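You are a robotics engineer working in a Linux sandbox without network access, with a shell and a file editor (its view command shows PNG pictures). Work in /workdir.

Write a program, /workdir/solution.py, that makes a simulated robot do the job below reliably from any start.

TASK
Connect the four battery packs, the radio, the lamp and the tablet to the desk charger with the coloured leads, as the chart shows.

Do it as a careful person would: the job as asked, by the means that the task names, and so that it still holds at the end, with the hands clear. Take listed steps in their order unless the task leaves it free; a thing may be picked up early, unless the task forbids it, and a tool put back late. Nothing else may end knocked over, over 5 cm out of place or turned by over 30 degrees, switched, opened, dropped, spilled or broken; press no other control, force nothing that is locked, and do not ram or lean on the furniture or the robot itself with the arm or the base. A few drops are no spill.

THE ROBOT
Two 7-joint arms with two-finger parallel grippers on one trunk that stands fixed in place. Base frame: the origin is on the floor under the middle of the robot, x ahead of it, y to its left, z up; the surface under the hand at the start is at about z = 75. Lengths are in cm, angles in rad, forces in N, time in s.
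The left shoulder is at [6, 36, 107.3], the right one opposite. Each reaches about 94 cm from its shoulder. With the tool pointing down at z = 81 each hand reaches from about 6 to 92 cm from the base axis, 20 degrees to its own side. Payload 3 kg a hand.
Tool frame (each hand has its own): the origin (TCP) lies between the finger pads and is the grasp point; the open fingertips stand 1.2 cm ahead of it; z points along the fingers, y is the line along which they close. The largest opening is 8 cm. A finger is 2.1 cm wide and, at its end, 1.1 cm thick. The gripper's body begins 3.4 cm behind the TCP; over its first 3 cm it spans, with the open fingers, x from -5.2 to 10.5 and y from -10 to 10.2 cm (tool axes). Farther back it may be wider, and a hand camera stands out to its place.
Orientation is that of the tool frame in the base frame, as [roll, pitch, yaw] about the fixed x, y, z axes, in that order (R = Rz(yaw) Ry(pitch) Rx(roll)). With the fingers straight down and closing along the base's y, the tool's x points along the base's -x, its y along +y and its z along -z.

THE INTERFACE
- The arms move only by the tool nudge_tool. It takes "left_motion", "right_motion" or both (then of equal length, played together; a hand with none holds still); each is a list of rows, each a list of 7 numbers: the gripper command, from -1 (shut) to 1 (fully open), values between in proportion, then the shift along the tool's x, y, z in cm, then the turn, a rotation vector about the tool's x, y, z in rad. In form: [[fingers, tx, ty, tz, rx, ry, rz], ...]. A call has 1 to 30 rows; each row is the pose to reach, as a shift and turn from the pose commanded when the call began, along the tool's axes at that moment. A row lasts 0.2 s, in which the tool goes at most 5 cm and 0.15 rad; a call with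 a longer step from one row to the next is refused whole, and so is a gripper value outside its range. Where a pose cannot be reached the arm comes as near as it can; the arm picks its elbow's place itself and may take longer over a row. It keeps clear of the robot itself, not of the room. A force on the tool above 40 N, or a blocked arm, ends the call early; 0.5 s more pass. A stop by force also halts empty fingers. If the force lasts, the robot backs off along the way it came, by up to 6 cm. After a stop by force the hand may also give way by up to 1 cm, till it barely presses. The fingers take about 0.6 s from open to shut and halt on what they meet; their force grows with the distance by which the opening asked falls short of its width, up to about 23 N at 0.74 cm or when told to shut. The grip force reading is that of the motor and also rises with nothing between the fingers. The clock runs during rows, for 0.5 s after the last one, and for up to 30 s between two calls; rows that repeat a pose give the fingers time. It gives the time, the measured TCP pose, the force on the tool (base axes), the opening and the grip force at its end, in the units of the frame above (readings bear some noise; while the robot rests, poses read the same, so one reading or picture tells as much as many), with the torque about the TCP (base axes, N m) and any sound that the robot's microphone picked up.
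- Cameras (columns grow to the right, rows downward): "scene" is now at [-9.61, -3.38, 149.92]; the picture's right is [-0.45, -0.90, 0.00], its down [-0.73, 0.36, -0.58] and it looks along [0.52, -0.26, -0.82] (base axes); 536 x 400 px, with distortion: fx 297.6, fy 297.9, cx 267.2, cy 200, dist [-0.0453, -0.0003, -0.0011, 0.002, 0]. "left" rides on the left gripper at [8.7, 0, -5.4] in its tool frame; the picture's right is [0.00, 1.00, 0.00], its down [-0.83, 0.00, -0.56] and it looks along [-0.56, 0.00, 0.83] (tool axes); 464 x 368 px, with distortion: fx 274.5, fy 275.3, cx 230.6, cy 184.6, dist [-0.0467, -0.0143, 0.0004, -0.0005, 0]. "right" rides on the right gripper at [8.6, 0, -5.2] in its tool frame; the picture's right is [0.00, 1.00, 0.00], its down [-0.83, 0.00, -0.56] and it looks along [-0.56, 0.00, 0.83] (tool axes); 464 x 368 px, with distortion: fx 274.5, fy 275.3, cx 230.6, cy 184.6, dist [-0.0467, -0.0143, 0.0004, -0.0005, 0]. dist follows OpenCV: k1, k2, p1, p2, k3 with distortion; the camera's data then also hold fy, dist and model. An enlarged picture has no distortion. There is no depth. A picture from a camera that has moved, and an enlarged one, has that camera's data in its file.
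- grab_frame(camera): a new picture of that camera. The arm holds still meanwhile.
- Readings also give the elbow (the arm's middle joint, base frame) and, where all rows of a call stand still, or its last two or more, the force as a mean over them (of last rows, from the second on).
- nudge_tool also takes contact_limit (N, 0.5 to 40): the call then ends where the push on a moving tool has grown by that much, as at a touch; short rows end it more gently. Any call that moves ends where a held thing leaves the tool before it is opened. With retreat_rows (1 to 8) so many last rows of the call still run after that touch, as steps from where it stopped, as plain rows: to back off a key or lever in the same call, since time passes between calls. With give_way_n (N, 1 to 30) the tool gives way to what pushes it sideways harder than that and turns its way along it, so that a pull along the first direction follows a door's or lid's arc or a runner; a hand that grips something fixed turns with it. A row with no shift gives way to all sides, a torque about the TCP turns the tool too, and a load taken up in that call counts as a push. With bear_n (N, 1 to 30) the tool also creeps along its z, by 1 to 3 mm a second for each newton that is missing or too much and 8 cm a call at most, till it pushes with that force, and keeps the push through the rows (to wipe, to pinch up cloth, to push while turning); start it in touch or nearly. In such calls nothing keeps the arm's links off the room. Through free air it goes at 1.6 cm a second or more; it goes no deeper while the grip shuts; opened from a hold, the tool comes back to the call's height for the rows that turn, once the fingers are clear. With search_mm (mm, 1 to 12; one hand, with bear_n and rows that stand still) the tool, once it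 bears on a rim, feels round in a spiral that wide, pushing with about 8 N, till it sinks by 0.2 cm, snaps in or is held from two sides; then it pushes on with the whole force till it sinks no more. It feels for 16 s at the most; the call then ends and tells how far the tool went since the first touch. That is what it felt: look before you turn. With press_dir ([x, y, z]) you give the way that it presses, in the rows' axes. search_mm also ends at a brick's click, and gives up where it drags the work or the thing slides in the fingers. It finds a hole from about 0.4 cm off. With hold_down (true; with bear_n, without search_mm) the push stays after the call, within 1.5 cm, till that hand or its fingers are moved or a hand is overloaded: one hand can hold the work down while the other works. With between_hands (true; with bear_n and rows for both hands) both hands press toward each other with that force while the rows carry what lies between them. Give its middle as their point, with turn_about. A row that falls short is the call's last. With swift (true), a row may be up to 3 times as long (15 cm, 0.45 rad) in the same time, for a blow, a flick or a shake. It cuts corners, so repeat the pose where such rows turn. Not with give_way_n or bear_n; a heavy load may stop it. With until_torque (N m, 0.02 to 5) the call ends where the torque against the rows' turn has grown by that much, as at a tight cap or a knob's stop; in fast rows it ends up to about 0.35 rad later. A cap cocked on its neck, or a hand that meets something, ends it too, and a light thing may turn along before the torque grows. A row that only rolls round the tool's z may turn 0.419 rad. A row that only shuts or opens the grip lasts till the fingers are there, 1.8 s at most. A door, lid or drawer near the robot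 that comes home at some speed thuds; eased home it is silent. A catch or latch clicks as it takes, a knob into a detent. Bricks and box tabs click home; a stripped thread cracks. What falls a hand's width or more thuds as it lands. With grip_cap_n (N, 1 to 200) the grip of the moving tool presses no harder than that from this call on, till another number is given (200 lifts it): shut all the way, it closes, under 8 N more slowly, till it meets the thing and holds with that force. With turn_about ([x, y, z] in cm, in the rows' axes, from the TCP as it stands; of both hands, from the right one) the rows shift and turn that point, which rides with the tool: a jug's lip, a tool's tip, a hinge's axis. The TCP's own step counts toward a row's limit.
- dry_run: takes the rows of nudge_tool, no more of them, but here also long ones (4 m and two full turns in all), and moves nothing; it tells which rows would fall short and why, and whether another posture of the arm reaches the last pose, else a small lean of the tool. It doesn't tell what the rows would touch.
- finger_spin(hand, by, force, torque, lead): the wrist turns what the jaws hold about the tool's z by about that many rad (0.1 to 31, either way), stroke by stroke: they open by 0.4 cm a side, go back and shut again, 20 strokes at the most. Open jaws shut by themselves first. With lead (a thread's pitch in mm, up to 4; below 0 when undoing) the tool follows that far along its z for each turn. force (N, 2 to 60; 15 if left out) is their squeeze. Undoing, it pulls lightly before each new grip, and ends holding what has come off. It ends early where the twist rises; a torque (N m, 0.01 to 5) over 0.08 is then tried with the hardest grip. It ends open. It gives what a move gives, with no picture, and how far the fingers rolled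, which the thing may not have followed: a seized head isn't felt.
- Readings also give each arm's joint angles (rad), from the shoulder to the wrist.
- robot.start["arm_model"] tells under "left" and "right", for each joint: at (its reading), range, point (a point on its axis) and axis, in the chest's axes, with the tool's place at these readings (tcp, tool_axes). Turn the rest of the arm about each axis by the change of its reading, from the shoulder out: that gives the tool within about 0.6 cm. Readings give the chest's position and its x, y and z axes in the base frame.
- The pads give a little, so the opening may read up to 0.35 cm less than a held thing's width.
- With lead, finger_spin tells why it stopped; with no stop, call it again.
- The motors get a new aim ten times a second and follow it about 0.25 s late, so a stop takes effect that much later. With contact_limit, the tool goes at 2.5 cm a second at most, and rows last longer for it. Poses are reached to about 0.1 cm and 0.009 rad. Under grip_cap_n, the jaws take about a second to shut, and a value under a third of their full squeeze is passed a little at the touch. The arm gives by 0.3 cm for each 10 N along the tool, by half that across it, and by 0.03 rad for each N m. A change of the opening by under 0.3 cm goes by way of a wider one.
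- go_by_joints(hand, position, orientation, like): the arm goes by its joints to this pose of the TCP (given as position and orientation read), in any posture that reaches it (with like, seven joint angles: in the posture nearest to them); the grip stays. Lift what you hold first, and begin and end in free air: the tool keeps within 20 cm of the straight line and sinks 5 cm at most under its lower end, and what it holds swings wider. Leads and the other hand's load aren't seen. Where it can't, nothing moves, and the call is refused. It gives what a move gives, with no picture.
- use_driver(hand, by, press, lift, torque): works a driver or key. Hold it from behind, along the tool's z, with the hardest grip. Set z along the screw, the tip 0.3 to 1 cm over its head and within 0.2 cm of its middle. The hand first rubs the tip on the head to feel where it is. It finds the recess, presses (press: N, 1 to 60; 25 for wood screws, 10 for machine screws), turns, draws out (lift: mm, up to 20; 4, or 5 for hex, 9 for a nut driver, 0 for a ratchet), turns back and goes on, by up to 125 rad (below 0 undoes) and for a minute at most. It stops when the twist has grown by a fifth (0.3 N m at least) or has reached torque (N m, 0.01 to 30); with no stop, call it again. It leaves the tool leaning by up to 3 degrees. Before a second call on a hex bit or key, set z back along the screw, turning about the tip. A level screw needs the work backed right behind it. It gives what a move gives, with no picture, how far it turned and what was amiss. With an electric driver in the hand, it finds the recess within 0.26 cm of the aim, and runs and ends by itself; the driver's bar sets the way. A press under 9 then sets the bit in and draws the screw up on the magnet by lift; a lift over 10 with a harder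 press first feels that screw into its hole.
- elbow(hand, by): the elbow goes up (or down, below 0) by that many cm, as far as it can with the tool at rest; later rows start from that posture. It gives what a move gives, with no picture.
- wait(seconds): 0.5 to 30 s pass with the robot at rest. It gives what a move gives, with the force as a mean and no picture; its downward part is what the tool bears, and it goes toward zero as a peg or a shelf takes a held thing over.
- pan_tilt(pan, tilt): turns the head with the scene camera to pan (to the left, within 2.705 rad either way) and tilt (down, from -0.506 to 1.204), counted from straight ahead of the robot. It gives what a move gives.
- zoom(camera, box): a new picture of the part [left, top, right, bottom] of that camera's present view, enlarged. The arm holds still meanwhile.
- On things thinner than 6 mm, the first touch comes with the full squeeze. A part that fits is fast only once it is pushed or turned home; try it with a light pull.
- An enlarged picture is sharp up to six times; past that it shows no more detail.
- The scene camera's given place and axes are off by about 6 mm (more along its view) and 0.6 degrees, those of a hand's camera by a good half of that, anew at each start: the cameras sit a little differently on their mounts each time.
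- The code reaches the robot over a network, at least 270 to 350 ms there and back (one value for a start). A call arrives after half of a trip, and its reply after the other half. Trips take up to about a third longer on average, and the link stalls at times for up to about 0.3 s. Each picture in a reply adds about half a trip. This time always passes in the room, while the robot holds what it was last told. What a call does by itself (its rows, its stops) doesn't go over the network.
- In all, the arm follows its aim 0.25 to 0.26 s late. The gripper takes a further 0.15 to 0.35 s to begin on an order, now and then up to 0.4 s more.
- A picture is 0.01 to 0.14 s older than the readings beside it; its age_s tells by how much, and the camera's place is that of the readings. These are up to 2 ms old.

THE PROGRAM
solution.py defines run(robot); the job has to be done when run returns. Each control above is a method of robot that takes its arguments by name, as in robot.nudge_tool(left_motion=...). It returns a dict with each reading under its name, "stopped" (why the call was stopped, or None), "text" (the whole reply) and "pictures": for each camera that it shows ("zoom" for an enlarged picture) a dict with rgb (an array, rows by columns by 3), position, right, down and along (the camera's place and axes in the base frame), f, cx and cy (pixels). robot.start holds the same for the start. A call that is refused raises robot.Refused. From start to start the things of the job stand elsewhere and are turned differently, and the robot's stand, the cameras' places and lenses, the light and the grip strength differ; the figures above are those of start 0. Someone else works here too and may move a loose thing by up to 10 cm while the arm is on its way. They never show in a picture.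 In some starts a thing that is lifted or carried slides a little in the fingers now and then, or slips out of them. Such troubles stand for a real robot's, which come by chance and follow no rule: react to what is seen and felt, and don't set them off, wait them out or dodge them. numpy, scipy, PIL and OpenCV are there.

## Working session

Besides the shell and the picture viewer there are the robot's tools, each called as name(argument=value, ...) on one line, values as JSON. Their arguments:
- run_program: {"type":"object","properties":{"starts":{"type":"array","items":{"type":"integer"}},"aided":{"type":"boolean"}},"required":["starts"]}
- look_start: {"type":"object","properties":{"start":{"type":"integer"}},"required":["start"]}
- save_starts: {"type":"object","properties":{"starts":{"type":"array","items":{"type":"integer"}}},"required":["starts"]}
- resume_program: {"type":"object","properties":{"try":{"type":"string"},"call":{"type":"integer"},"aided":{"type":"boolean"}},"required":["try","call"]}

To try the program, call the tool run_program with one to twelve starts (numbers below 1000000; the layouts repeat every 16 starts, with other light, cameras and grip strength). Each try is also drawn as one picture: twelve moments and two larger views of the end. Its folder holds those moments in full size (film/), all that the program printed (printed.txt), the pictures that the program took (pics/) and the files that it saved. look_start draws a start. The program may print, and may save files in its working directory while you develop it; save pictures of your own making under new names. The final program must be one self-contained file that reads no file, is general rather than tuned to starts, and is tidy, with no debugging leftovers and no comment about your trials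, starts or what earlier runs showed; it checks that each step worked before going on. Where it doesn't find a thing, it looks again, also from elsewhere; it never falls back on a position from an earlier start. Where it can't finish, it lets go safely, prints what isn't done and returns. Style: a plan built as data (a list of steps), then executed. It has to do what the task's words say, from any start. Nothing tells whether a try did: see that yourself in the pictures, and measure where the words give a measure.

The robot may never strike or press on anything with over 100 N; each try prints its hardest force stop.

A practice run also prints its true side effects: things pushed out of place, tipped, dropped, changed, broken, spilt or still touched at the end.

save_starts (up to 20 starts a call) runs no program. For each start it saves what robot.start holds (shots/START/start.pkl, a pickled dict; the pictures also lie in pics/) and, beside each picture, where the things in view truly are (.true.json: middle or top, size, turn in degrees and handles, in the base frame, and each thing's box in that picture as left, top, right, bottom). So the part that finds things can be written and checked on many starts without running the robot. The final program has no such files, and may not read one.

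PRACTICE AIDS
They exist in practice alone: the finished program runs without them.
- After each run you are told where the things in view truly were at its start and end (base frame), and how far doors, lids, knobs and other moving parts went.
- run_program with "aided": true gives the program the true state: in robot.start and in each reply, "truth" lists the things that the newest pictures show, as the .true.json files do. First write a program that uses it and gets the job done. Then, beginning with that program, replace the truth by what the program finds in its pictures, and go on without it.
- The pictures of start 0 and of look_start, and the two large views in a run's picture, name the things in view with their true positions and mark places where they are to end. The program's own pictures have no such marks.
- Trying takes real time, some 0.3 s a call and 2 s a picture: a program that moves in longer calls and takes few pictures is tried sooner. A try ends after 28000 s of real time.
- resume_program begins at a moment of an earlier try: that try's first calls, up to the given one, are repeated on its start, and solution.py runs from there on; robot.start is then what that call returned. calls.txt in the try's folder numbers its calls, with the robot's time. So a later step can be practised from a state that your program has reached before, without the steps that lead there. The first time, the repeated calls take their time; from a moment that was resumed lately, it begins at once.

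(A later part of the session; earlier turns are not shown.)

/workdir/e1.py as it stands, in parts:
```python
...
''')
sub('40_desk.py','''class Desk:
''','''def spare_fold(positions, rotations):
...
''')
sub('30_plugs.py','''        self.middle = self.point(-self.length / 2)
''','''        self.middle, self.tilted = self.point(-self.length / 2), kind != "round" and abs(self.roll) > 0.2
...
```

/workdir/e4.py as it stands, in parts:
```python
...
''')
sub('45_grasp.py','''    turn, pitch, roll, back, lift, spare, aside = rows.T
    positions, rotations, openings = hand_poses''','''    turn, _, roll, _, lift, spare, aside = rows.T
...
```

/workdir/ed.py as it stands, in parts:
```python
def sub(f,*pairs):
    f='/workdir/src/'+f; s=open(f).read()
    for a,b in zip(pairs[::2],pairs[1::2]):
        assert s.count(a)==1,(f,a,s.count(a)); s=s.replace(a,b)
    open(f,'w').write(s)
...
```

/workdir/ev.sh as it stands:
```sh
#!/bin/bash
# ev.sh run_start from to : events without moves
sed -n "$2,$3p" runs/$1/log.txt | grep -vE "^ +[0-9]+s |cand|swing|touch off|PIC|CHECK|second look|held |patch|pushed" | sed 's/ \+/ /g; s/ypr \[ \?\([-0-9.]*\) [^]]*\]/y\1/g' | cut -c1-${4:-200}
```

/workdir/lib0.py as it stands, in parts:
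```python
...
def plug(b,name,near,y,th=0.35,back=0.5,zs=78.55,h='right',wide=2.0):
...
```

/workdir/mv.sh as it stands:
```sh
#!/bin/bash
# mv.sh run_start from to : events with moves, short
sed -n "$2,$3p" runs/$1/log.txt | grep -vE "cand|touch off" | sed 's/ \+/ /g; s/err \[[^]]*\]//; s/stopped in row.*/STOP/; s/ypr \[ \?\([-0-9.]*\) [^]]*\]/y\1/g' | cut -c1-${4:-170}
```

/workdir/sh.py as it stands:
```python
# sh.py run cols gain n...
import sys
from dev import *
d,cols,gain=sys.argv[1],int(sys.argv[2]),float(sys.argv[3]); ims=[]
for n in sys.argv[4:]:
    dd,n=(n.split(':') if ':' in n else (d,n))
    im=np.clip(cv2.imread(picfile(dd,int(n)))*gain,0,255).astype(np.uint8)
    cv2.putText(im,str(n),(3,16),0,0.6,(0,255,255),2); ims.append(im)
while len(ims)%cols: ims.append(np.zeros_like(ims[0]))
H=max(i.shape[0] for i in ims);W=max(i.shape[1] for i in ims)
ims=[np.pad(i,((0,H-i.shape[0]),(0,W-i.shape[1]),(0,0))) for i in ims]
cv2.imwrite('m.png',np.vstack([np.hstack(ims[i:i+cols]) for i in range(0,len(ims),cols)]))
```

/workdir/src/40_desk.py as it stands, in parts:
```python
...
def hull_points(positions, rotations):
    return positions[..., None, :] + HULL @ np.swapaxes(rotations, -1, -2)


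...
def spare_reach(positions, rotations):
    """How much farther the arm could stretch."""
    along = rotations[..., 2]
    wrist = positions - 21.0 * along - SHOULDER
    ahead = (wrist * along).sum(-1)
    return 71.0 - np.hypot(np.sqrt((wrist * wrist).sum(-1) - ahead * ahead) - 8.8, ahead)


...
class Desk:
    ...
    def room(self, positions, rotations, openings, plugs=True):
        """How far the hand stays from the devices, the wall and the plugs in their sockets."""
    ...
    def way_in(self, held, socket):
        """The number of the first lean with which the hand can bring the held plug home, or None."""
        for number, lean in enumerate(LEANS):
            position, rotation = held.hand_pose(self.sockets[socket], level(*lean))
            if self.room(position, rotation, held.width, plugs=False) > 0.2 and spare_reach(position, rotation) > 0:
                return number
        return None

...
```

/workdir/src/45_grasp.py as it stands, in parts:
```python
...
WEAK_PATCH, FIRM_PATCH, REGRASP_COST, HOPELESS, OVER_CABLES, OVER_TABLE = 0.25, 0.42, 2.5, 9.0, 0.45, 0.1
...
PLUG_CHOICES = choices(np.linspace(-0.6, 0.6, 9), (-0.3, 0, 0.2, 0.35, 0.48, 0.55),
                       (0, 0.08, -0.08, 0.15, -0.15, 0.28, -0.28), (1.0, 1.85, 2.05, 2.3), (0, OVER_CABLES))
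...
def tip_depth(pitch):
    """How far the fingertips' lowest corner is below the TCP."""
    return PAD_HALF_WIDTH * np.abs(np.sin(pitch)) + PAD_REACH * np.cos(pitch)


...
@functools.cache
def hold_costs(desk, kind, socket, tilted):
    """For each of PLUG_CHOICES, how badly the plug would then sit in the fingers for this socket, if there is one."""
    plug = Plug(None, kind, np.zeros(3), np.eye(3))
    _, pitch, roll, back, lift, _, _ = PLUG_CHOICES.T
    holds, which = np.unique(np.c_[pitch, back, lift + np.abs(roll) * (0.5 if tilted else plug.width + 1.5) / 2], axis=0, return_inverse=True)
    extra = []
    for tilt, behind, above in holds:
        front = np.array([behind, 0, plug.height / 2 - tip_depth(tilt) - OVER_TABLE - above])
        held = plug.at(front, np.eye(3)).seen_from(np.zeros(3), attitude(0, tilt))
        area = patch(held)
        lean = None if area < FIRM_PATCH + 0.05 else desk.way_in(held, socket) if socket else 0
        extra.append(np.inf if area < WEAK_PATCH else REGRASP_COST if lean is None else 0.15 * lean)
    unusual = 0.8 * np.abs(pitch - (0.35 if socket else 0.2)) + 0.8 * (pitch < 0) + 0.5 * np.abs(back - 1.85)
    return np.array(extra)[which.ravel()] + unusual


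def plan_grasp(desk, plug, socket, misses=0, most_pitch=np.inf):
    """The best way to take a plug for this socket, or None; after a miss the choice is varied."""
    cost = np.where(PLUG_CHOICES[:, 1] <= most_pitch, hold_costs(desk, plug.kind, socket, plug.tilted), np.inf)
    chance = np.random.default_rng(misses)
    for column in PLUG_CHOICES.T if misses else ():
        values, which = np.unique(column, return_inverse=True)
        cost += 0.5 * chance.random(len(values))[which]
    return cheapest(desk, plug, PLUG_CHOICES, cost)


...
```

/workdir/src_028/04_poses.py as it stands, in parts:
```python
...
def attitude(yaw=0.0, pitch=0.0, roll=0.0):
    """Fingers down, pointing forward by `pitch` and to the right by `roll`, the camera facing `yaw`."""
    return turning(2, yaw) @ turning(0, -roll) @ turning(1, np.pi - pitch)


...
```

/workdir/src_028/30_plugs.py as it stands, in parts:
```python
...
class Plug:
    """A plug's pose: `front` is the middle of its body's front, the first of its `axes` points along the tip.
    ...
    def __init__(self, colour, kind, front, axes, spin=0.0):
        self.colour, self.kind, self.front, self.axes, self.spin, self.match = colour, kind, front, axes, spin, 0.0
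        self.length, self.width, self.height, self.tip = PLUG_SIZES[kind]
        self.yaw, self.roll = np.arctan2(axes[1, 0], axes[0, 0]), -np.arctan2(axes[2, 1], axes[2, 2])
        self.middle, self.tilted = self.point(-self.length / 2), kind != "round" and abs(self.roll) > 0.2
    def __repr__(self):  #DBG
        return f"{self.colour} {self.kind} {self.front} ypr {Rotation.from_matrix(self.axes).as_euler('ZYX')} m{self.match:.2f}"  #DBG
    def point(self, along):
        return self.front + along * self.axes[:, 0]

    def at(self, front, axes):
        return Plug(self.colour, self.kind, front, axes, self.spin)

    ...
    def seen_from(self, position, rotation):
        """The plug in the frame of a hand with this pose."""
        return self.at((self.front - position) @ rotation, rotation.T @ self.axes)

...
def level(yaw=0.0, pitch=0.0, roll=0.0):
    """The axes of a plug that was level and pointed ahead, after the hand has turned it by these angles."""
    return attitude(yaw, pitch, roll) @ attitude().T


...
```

View /workdir/m.png

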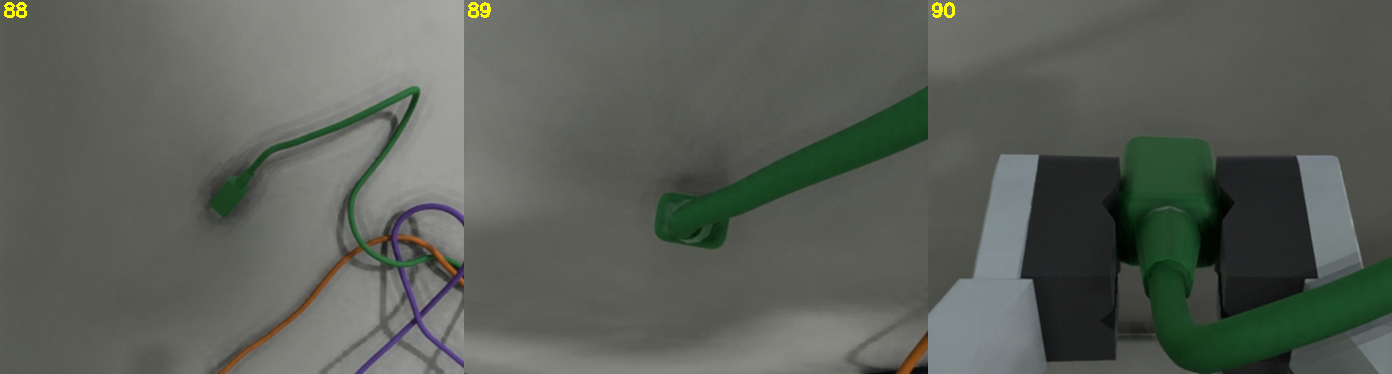

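```bash
cd /workdir && python - <<'E'
from ed import *
sub('40_desk.py','''            if self.room(position, rotation, held.width, plugs=False) > 0.2 and spare_reach(position, rotation) > 0:
                return number''','''            clear = hull_points(position, rotation)[:, 2].min() > self.top + 0.6 and spare_reach(position, rotation) > 0
            if clear and self.room(position, rotation, held.width, plugs=False) > 0.2:
                return number''')
sub('30_plugs.py','''        self.middle, self.tilted = self.point(-self.length / 2), kind != "round" and abs(self.roll) > 0.2
''','''        self.pitch, self.tilted = np.arcsin(axes[2, 0]), kind != "round" and abs(self.roll) > 0.2
        self.middle = self.point(-self.length / 2)
''')
sub('45_grasp.py','''def hold_costs(desk, kind, socket, tilted):''','''def hold_costs(desk, kind, socket, tilted, slope):''',
'''    plug = Plug(None, kind, np.zeros(3), np.eye(3))
''','''    plug = Plug(None, kind, np.zeros(3), level(0, slope))
''',
'''        front = np.array([behind, 0, plug.height / 2 - tip_depth(tilt) - OVER_TABLE - above])
        held = plug.at(front, np.eye(3)).seen_from(np.zeros(3), attitude(0, tilt))''',
'''        position = plug.point(-1.4) + (1.4 - behind, 0, tip_depth(tilt) + OVER_TABLE + above - plug.height / 2)
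        held = plug.seen_from(position, attitude(0, tilt))''',
'''0.8 * np.abs(pitch - (0.35 if socket else 0.2))''','''0.8 * np.abs(pitch - slope - (0.35 if socket else 0.2))''',
'''    cost = np.where(PLUG_CHOICES[:, 1] <= most_pitch, hold_costs(desk, plug.kind, socket, plug.tilted), np.inf)''',
'''    cost = hold_costs(desk, plug.kind, socket, plug.tilted, int(plug.pitch / 0.15) * 0.15)
    cost = np.where(PLUG_CHOICES[:, 1] <= most_pitch, cost, np.inf)''')
E
./mv.sh 031_start188 352 385 170 | grep -v PIC | tail -24; ./mv.sh 031_start172 995 1022 170 | grep -vE "PIC|second" | tail -22
```

```text
 291s settle [ 37.46 -13.75 76.67] [0.6 0. 0.35]  F [0.7, 0.3, 0.0] w 2.35 q [2.4, -0.7, -2.2, 2.6, -2.2, 0.5, 1.6] 
 292s settle [ 37.46 -13.75 76.67] [ 0.61 -0. 0.35]  F [-0.4, -0.2, 0.9] w 2.35 q [2.4, -0.7, -2.2, 2.6, -2.2, 0.5, 1.6] 
 294s close_on [ 37.41 -13.74 76.67] [ 0.61 -0. 0.35]  F [-0.1, -0.3, 0.2] w 0.99 q [2.4, -0.7, -2.2, 2.6, -2.2, 0.5, 1.6] 
 296s pick [ 37.41 -13.75 78.45] [0.61 0. 0.35]  F [-0.2, -0.8, -0.2] w 0.99 q [2.4, -0.7, -2.1, 2.7, -2.1, 0.5, 1.5] 
 spot [ 33.46 -14.07 75.02] from [ 38.34 -13.12 75.55]
 swing 1 -0.21 [ 32.76 -14.07 78.34]
TROUBLE the arm can't get there clear of the wall and of itself
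 swing 0 0.65 [ 37.39 -13.73 83.02]
 301s reach [ 37.4 -13.68 82.98] [ 0.01 -0. -0.1 ]  F [0.2, 0.2, -0.1] w 0.99 q [2.3, -0.6, -1.8, 2.6, -0.9, 0.7, 1.2] 
 swing 2 -0.21 [ 33.76 -14.07 79.04]
 swing 0 1.0 [ 34. -14.07 83.02]
 304s reach [ 33.96 -14.03 83. ] [ 0. -0. -0.1]  F [0.3, -0.1, 0.5] w 0.99 q [2.2, -0.5, -1.8, 2.7, -0.9, 0.6, 1.3] 
 swing 2 -0.23 [ 33.76 -14.07 79.04]
 309s lower [ 34.08 -14.07 77.55] [ 0. 0. -0.1]  F [0.0, 0.0, 0.5] w 0.99 q [2.5, -0.6, -2.1, 2.7, -1.2, 0.5, 1.4] STOP
 311s let_go [ 34.08 -14.07 77.55] [ 0. -0. -0.1]  F [0.1, -0.6, 0.0] w 1.87 q [2.5, -0.6, -2.1, 2.7, -1.2, 0.5, 1.4] 
 313s let_go [ 34.02 -14.1 79.7 ] [ 0. 0. -0.1]  F [-0.7, 1.1, -0.2] w 1.87 q [2.4, -0.6, -2.0, 2.7, -1.1, 0.5, 1.4] 
STEP slide_back pack 3 red misses 0
 315s look_down [ 34.02 -14.12 83.03] [ 0. 0. -0.1]  F [1.3, 0.2, 0.6] w 1.87 q [2.2, -0.5, -1.8, 2.7, -0.9, 0.6, 1.3] 
 318s reach [ 36.83 -14.11 91.58] [ 0.01 -0.01 -0.25]  F [0.2, 0.1, 0.1] w 7.99 q [1.9, -0.7, -1.4, 2.6, -0.6, 1.0, 1.1] 
 found {'port 4': red round [ 48.85 -21.48 75.56] y0.18 m0.94, 'pack 3': red round [ 36.57 -11.88 75.57] y0.49 m0.95}
 grasp red round [ 36.57 -11.88 75.57] y0.49 m0.95 ([0.0, 0.2, 0.0, 1.85, 0.45, 1.2, 0.0], 0.7)
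 swing 1 0.45 [ 34.94 -12.76 81.46]
 321s reach [ 36.84 -14.11 91.65] [ 0.01 -0.01 -0.25]  F [-0.1, 0.4, -1.0] w 2.35 q [1.9, -0.7, -1.4, 2.6, -0.6, 1.0, 1.1] 
 323s reach [ 36.89 -14.08 91.78] [-0. -0. -0.25]  F [0.4, -0.1, -0.6] w 2.35 q [2.0, -0.8, -1.4, 2.6, -0.7, 1.1, 1.1] 
 found {'tablet': green small [ 40.1 -44.07 75.49] y-0.92 m0.95}
 grasp green small [ 40.1 -44.07 75.49] y-0.92 m0.95 ([0.0, 0.55, 0.0, 2.05, 0.0, 1.2, 0.0], 2.43)
 swing 0 0.5 [ 38.85 -42.44 81.18]
 1121s reach [ 38.98 -42.66 81.24] [-0.92 0. 0.55]  F [0.4, -0.6, 0.7] w 2.46 q [1.7, 1.0, -1.1, 2.8, 2.0, 0.4, -0.3] 
 grasp green small [ 40.1 -44.07 75.43] y-0.92 m0.93 ([0.0, 0.55, 0.0, 2.05, 0.0, 1.2, 0.0], 2.37)
 1124s close_on [ 38.92 -42.52 78.09] [-0.92 0. 0.55]  F [0.5, 0.5, -0.1] w 2.46 q [1.7, 1.1, -1.0, 2.8, 2.2, 0.4, -0.3] 
 1127s settle [ 38.91 -42.44 76.71] [-0.92 0. 0.55]  F [-0.4, -0.8, 1.5] w 2.46 q [1.7, 1.2, -0.9, 2.7, 2.2, 0.4, -0.3] 
 1129s close_on [ 38.91 -42.43 76.76] [-0.92 0. 0.55]  F [0.5, -0.2, 1.1] w 1.23 q [1.7, 1.2, -0.9, 2.7, 2.2, 0.4, -0.3] 
 1130s pick [ 38.88 -42.43 76.82] [-0.92 0. 0.55]  F [-0.1, -0.9, 1.1] w 1.22 q [1.7, 1.2, -0.9, 2.7, 2.2, 0.4, -0.3] STOP
 swing 0 0.57 [ 38.88 -42.43 83.01]
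 1135s reach [ 38.86 -42.47 83.05] [-0.52 0.07 0.27]  F [1.2, -1.2, 0.5] w 1.31 q [1.7, 0.9, -1.3, 2.9, 1.7, 0.6, -0.6] STOP
CAUGHT
 swing 0 0.88 [ 38.86 -42.47 83.05]
 1138s reach [ 38.88 -42.62 83.01] [-0.13 0.04 -0.01]  F [-0.4, 0.6, -0.8] w 1.23 q [1.6, 0.8, -1.4, 2.8, 1.3, 0.8, -0.9] STOP
 1140s reach [ 39.61 -45.21 82.95] [-0.1 0.03 -0.03]  F [1.1, 1.0, 0.9] w 1.23 q [1.5, 0.8, -1.4, 2.7, 1.3, 0.8, -1.0] STOP
CAUGHT
 1143s reach [ 39.08 -42.69 83. ] [-0.01 0.01 -0.1 ]  F [-0.4, 0.3, -0.2] w 1.22 q [1.5, 0.8, -1.4, 2.7, 1.2, 0.9, -1.0] STOP
TROUBLE the lead or the hand caught on something
 swing 0 0.64 [ 38.77 -46.55 79.05]
 1146s reach [ 38.85 -44.95 82.91] [-0. 0.01 0.23]  F [0.3, 0.8, 0.9] w 1.22 q [1.5, 0.7, -1.4, 2.8, 1.7, 0.7, -1.4] STOP
 1150s lower [ 38.88 -44.94 77.57] [-0. 0.01 0.23]  F [0.0, 1.8, 0.7] w 1.22 q [1.3, 0.8, -1.2, 2.8, 2.0, 0.7, -1.6] STOP
```

```bash
cd /workdir && sed -n 985,1050p runs/031_start172/log.txt | grep -E "PIC|STEP|DONE" | tr '\n' ' '; echo; sed -n 1120,1175p runs/031_start175/log.txt | grep -E "PIC|STEP|DONE|CAUGHT" | tr '\n' ' '; echo; ./mv.sh 031_start175 1134 1152 150 | grep -vE "PIC|second"
```

```text
DONE port C STEP deliver tablet green misses 0     PIC 83 look     PIC 84 look STEP deliver tablet green misses 0     PIC 85 look     PIC 86 look 
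STEP deliver tablet green misses 0     PIC 89 look     PIC 90 look CAUGHT CAUGHT STEP deliver tablet green misses 0     PIC 91 look     PIC 92 look 
 1290s reach [ 54.2 -43. 81.12] [-1.02 -0. 0.55]  F [-0.4, -0.2, -0.8] w 2.54 q [1.4, 1.1, -1.1, 2.4, 1.5, 0.4, 0.1] 
 grasp green small [ 55.35 -44.7 75.37] y-1.02 m0.93 ([0.0, 0.55, 0.0, 2.05, 0.0, 1.2, 0.0], 2.46)
 1293s close_on [ 54.19 -43.01 78.09] [-1.02 -0. 0.55]  F [-0.8, -0.4, 0.4] w 2.54 q [1.3, 1.2, -1.0, 2.4, 1.6, 0.3, 0.1] 
 1296s settle [ 54.4 -42.91 76.77] [-1.02 -0. 0.55]  F [0.1, -0.4, 1.2] w 2.54 q [1.3, 1.2, -1.0, 2.3, 1.6, 0.3, 0.1] 
 1297s settle [ 54.27 -42.87 76.59] [-1.02 -0. 0.55]  F [0.0, 0.7, 0.9] w 2.54 q [1.3, 1.2, -1.0, 2.3, 1.6, 0.3, 0.1] 
 1300s close_on [ 54.27 -42.91 76.74] [-1.02 -0. 0.55]  F [0.9, 0.2, 3.8] w 1.15 q [1.3, 1.2, -1.0, 2.3, 1.6, 0.3, 0.1] 
 1301s pick [ 54.29 -43. 78.33] [-1.02 -0. 0.55]  F [-1.9, -0.5, 0.2] w 1.15 q [1.3, 1.2, -1.0, 2.4, 1.6, 0.4, 0.1] 
 1305s reach [ 54.14 -43.07 82.82] [-0.77 0.07 0.39]  F [0.3, -0.6, -0.3] w 1.15 q [1.3, 1.0, -1.2, 2.4, 1.4, 0.5, -0.2] STOP
CAUGHT
 1306s reach [ 54.17 -42.99 83.02] [-0.7 0.08 0.35]  F [1.9, -0.3, -0.5] w 1.15 q [1.3, 0.9, -1.2, 2.4, 1.4, 0.5, -0.3] STOP
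 1308s reach [ 54.2 -43.01 83.05] [-0.61 0.09 0.29]  F [2.3, -0.9, -1.2] w 1.15 q [1.3, 0.9, -1.2, 2.4, 1.4, 0.5, -0.3] STOP
CAUGHT
 1310s reach [ 54.22 -42.98 83.03] [-0.51 0.09 0.23]  F [2.0, 0.4, -0.3] w 1.15 q [1.3, 0.9, -1.2, 2.4, 1.3, 0.6, -0.4] STOP
TROUBLE the lead or the hand caught on something
 1312s reach [ 54.16 -42.99 82.89] [-0.44 0.09 0.18]  F [2.1, 0.3, -0.4] w 1.15 q [1.2, 0.8, -1.2, 2.4, 1.3, 0.6, -0.5] STOP
 1316s lower [ 54.2 -43.06 77.49] [-0.44 0.09 0.18]  F [0.7, -1.3, 1.0] w 1.14 q [1.1, 0.9, -1.0, 2.4, 1.4, 0.6, -0.6] STOP
```

```bash
cd /workdir && python sh.py 031_start172 3 1.3 83 84 85 031_start175:89 031_start175:90 031_start175:91
```

```text
(no output)
```

View /workdir/m.png

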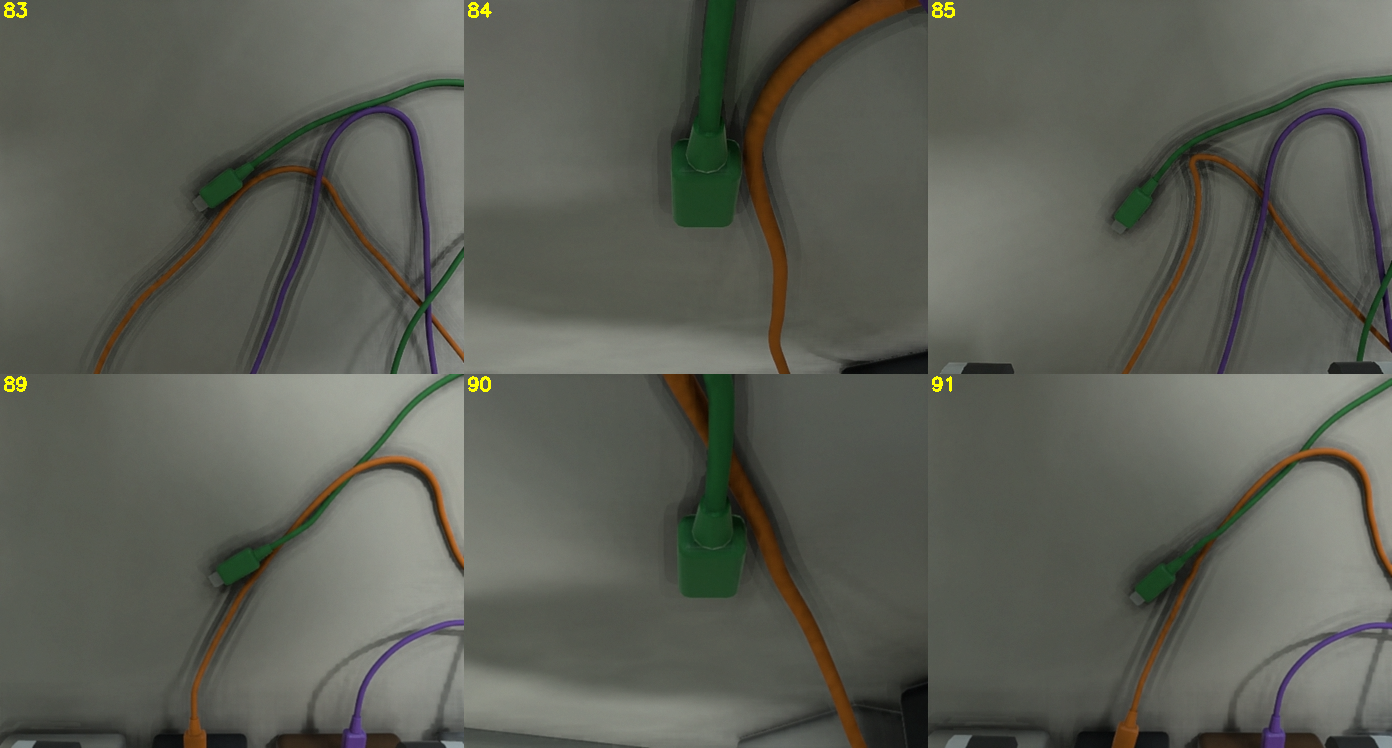

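```bash
cd /workdir && ./ev.sh 031_start189 1000 1420 150 | grep -vE "found|cable" | head -60;  awk 'NR>=1000 && NR<=1420' runs/031_start189/log.txt | grep -E "PIC|STEP" | awk '{printf "%s ", ($1=="PIC")?$2:"|"$3$4}'
```

```text
MAKE WAY pack 3 1.9
STEP slide_back pack 3 red misses 0
 grasp red round [59. 1.99 75.58] y0.55 m0.95 ([0.0, 0.2, 0.0, 1.85, 0.45, 1.2, 0.0], 0.78)
 grasp red round [58.99 1.98 75.45] y0.55 m0.90 ([0.0, 0.2, 0.0, 1.85, 0.45, 1.2, 0.0], 0.81)
FREE
 spot [52.95 1.39 75.05] from [57.98 1.35 75.57]
TROUBLE the lead or the hand caught on something
STEP slide_back pack 3 red misses 0
 grasp red round [59.23 1.28 75.59] y0.25 m0.95 ([0.0, 0.2, 0.0, 1.85, 0.45, 1.2, 0.0], 0.83)
 grasp red round [59.22 1.31 75.53] y0.25 m0.87 ([0.0, 0.2, 0.0, 1.85, 0.45, 1.2, 0.0], 0.85)
FREE
 spot [52.95 0.89 75.05] from [58.07 0.98 75.58]
TROUBLE the lead or the hand caught on something
STEP slide_back pack 3 red misses 0
 grasp red round [58.99 1.02 75.58] y0.19 m0.95 ([0.0, 0.2, 0.0, 1.85, 0.45, 1.2, 0.0], 1.01)
 grasp red round [58.97 1.04 75.56] y0.19 m0.86 ([0.0, 0.2, 0.0, 1.85, 0.45, 1.2, 0.0], 1.02)
FREE
 spot [52.95 0.89 75.05] from [57.81 0.79 75.58]
MAKE WAY pack 4 3.8
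STEP slide_back pack 4 yellow misses 0
 grasp yellow round [62.05 6.88 75.58] y0.19 m0.94 ([0.0, 0.2, 0.0, 1.85, 0.45, 1.2, 0.0], 0.68)
 grasp yellow round [62.07 6.89 75.52] y0.18 m0.93 ([0.0, 0.2, 0.0, 1.85, 0.45, 1.2, 0.0], 0.76)
FREE
 spot [54.45 6.89 75.05] from [60.87 6.65 75.57]
STEP deliver port 2 blue misses 0
 grasp blue round [ 61.53 -11.34 75.58] y-0.22 m0.96 ([0.0, 0.35, 0.0, 1.85, 0.0, 1.2, 0.0], 0.0)
 grasp blue round [ 61.54 -11.33 75.54] y-0.22 m0.93 ([0.0, 0.35, 0.0, 1.85, 0.0, 1.2, 0.0], 0.0)
 grasp blue round [ 57.85 -25.27 75.57] y-0.81 m0.00 ([0.0, 0.48, 0.15, 1.85, 0.0, 1.2, 0.0], 1.37)
DONE port 2
STEP deliver pack 1 blue misses 0
 grasp blue round [ 58.14 -25.11 75.58] y-0.59 m0.95 ([0.0, 0.48, 0.15, 1.85, 0.0, 1.2, 0.0], 1.39)
 grasp blue round [ 58.14 -25.11 75.51] y-0.59 m0.91 ([0.0, 0.48, 0.15, 1.85, 0.0, 1.2, 0.0], 1.4)
TROUBLE the fingers don't hold it alone
STEP deliver pack 1 blue misses 1
 grasp blue round [ 60.84 -24.77 75.56] y-0.97 m0.94 ([0.0, 0.35, 0.0, 2.3, 0.0, 1.2, 0.0], 1.79)
 grasp blue round [ 60.8 -24.78 75.63] y-0.97 m0.92 ([0.0, 0.35, 0.0, 2.3, 0.0, 1.2, 0.0], 1.79)
CAUGHT
CAUGHT
TROUBLE the lead or the hand caught on something
STEP deliver pack 1 blue misses 0
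 grasp blue round [ 60.64 -23.54 75.57] y-0.5 m0.96 ([0.0, 0.48, 0.0, 1.85, 0.0, 1.2, 0.0], 0.1)
 grasp blue round [ 60.65 -23.53 75.54] y-0.49 m0.93 ([0.0, 0.48, 0.0, 1.85, 0.0, 1.2, 0.0], 0.1)
CAUGHT
CAUGHT
TROUBLE the lead or the hand caught on something
STEP deliver pack 1 blue misses 0
 grasp blue round [ 59.84 -23.44 75.59] y-0.48 m0.96 ([0.0, 0.48, 0.08, 1.85, 0.0, 1.2, 0.3], 1.17)
 grasp blue round [ 59.83 -23.45 75.58] y-0.48 m0.92 ([0.0, 0.48, 0.08, 1.85, 0.0, 2.0, 0.6], 1.15)
CAUGHT
CAUGHT
TROUBLE the lead or the hand caught on something
STEP deliver pack 1 blue misses 0
 grasp blue round [ 59.53 -22.47 75.59] y-0.47 m0.96 ([-0.15, 0.48, 0.08, 1.85, 0.0, 1.2, 0.0], 1.49)
 grasp blue round [ 59.54 -22.47 75.57] y-0.47 m0.92 ([-0.15, 0.48, 0.08, 1.85, 0.0, 1.2, 0.0], 1.49)
CAUGHT
CAUGHT
TROUBLE the lead or the hand caught on something
STEP deliver pack 1 blue misses 0
 grasp blue round [ 59.45 -22.05 75.59] y-0.5 m0.96 ([-0.3, 0.48, 0.08, 1.85, 0.0, 1.2, 0.0], 1.9)
 grasp blue round [ 59.46 -22.04 75.59] y-0.49 m0.92 ([-0.3, 0.48, 0.08, 1.85, 0.0, 1.2, 0.0], 1.88)
|pack3 79 80 |pack3 81 82 |pack3 83 84 |pack4 85 86 |port2 87 88 89 90 |pack1 91 92 |pack1 93 94 |pack1 95 96 |pack1 97 98 |pack1 99 100 |pack1 101 102 103 104 105 106 107 108 109 110 111 112 
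```

```bash
cd /workdir && python sh.py 031_start189 3 1.3 79 87 91 95 101 105;  ./mv.sh 031_start189 1205 1228 150 | grep -vE "PIC|second|swing"; grep -E "ENDS blue|^PLAN|^ORDER|^PARK" runs/031_start189/log.txt | cut -c1-260
```

```text
CAUGHT
 1414s reach [ 59.43 -22.93 83.07] [-0. 0. -0.11]  F [1.8, -0.1, 0.3] w 0.98 q [1.2, 0.8, -1.0, 2.1, 0.8, 0.9, -0.3] 
 1418s reach [ 60.15 -16.7 83.02] [ 0.01 0. -0.11]  F [0.2, -0.7, -0.5] w 0.98 q [1.2, 0.8, -0.9, 2.0, 0.8, 0.9, -0.2] STOP
CAUGHT
 1422s reach [ 59.4 -22.81 83.03] [-0. 0. -0.1]  F [-0.3, 0.2, 0.3] w 0.98 q [1.2, 0.7, -1.0, 2.1, 0.8, 0.9, -0.3] 
TROUBLE the lead or the hand caught on something
 1423s reach [ 59.4 -22.81 83.03] [-0. 0. -0.1]  F [0.5, 0.3, -0.5] w 0.98 q [1.2, 0.7, -1.0, 2.1, 0.8, 0.9, -0.3] 
 1425s reach [ 59.52 -22.84 83. ] [-0. 0. -0.1]  F [0.4, 0.0, -0.6] w 0.98 q [1.3, 0.8, -1.1, 2.1, 0.9, 1.0, -0.4] 
 1426s reach [ 59.57 -22.88 83.01] [-0. -0. -0.1]  F [-0.9, 0.0, -0.5] w 0.98 q [1.3, 1.0, -1.2, 2.1, 1.1, 1.1, -0.4] 
 1428s reach [ 58.73 -22.77 83.02] [-0. 0. -0.04]  F [1.0, 0.6, -0.3] w 0.98 q [1.4, 1.0, -1.2, 2.1, 1.1, 1.0, -0.5] STOP
 1433s lower [ 58.7 -22.81 77.23] [-0. 0. -0.04]  F [0.0, -0.7, 0.0] w 0.98 q [1.3, 1.0, -1.1, 2.1, 1.2, 0.9, -0.5] STOP
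 1435s let_go [ 58.71 -22.8 77.23] [-0. 0. -0.04]  F [0.0, 0.0, -0.4] w 1.91 q [1.3, 1.0, -1.1, 2.1, 1.2, 0.9, -0.5] 
 1437s let_go [ 58.71 -22.8 79.47] [-0. 0. -0.04]  F [0.0, 0.0, -0.2] w 1.91 q [1.3, 1.0, -1.1, 2.1, 1.2, 0.9, -0.5] 
STEP deliver pack 1 blue misses 0
 1439s look_down [ 58.68 -22.83 83.06] [-0. 0. -0.04]  F [0.6, -0.3, -0.2] w 1.91 q [1.4, 0.9, -1.2, 2.1, 1.1, 1.0, -0.5] 
 1442s reach [ 61.64 -22.92 91.82] [-0. -0. -0.25]  F [0.2, 0.0, 0.2] w 7.98 q [1.3, 0.9, -1.3, 1.9, 0.9, 1.4, -0.3] 
 found {'pack 1': blue round [ 60.64 -23.54 75.57] y-0.5 m0.96}
 grasp blue round [ 60.64 -23.54 75.57] y-0.5 m0.96 ([0.0, 0.48, 0.0, 1.85, 0.0, 1.2, 0.0], 0.1)
 1447s reach [ 59. -22.7 81.16] [-0.5 -0. 0.48]  F [0.2, 0.0, -0.9] w 2.3 q [1.6, 1.2, -1.1, 2.3, 1.5, 0.5, -0.0] 
ORDER ('purple', 'black', 'blue', 'orange', 'red', 'yellow', 'green') 20.1 {('black', 'red'): 1.9}
PARK [('port 2', 'blue', 4.6), ('pack 4', 'yellow', 11.6), ('port 3', 'yellow', 8.0), ('pack 3', 'red', 5.8), ('port 4', 'red', 11.0), ('tablet', 'green', 11.3), ('port C', 'green', 15.0)]
ORDER ('purple', 'black', 'orange', 'green', 'blue', 'red', 'yellow') 2.3 {}
ENDS blue [(6.0, [('port 2', -19.7), ('pack 1', -11.2)]), (4.1, [('pack 1', -11.2), ('port 2', -19.7)]), (1.0, [('port 2', -11.2), ('pack 1', -19.7)]), (5.9, [('pack 1', -19.7), ('port 2', -11.2)])]
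PLAN ['port B', 'radio', 'port 1', 'pack 2', 'lamp', 'port A', 'port C', 'tablet', 'port 2', 'pack 1', 'port 4', 'pack 3', 'pack 4', 'port 3']
ORDER ('yellow', 'purple', 'red', 'blue') 0.0 {}
PARK [('port B', 'purple', 5.3)]
ORDER ('yellow', 'purple', 'red', 'blue') 3.0 {('purple', 'red'): 3.0}
PLAN ['pack 4', 'port 3', 'port B', 'port 4', 'pack 3', 'pack 1']
```

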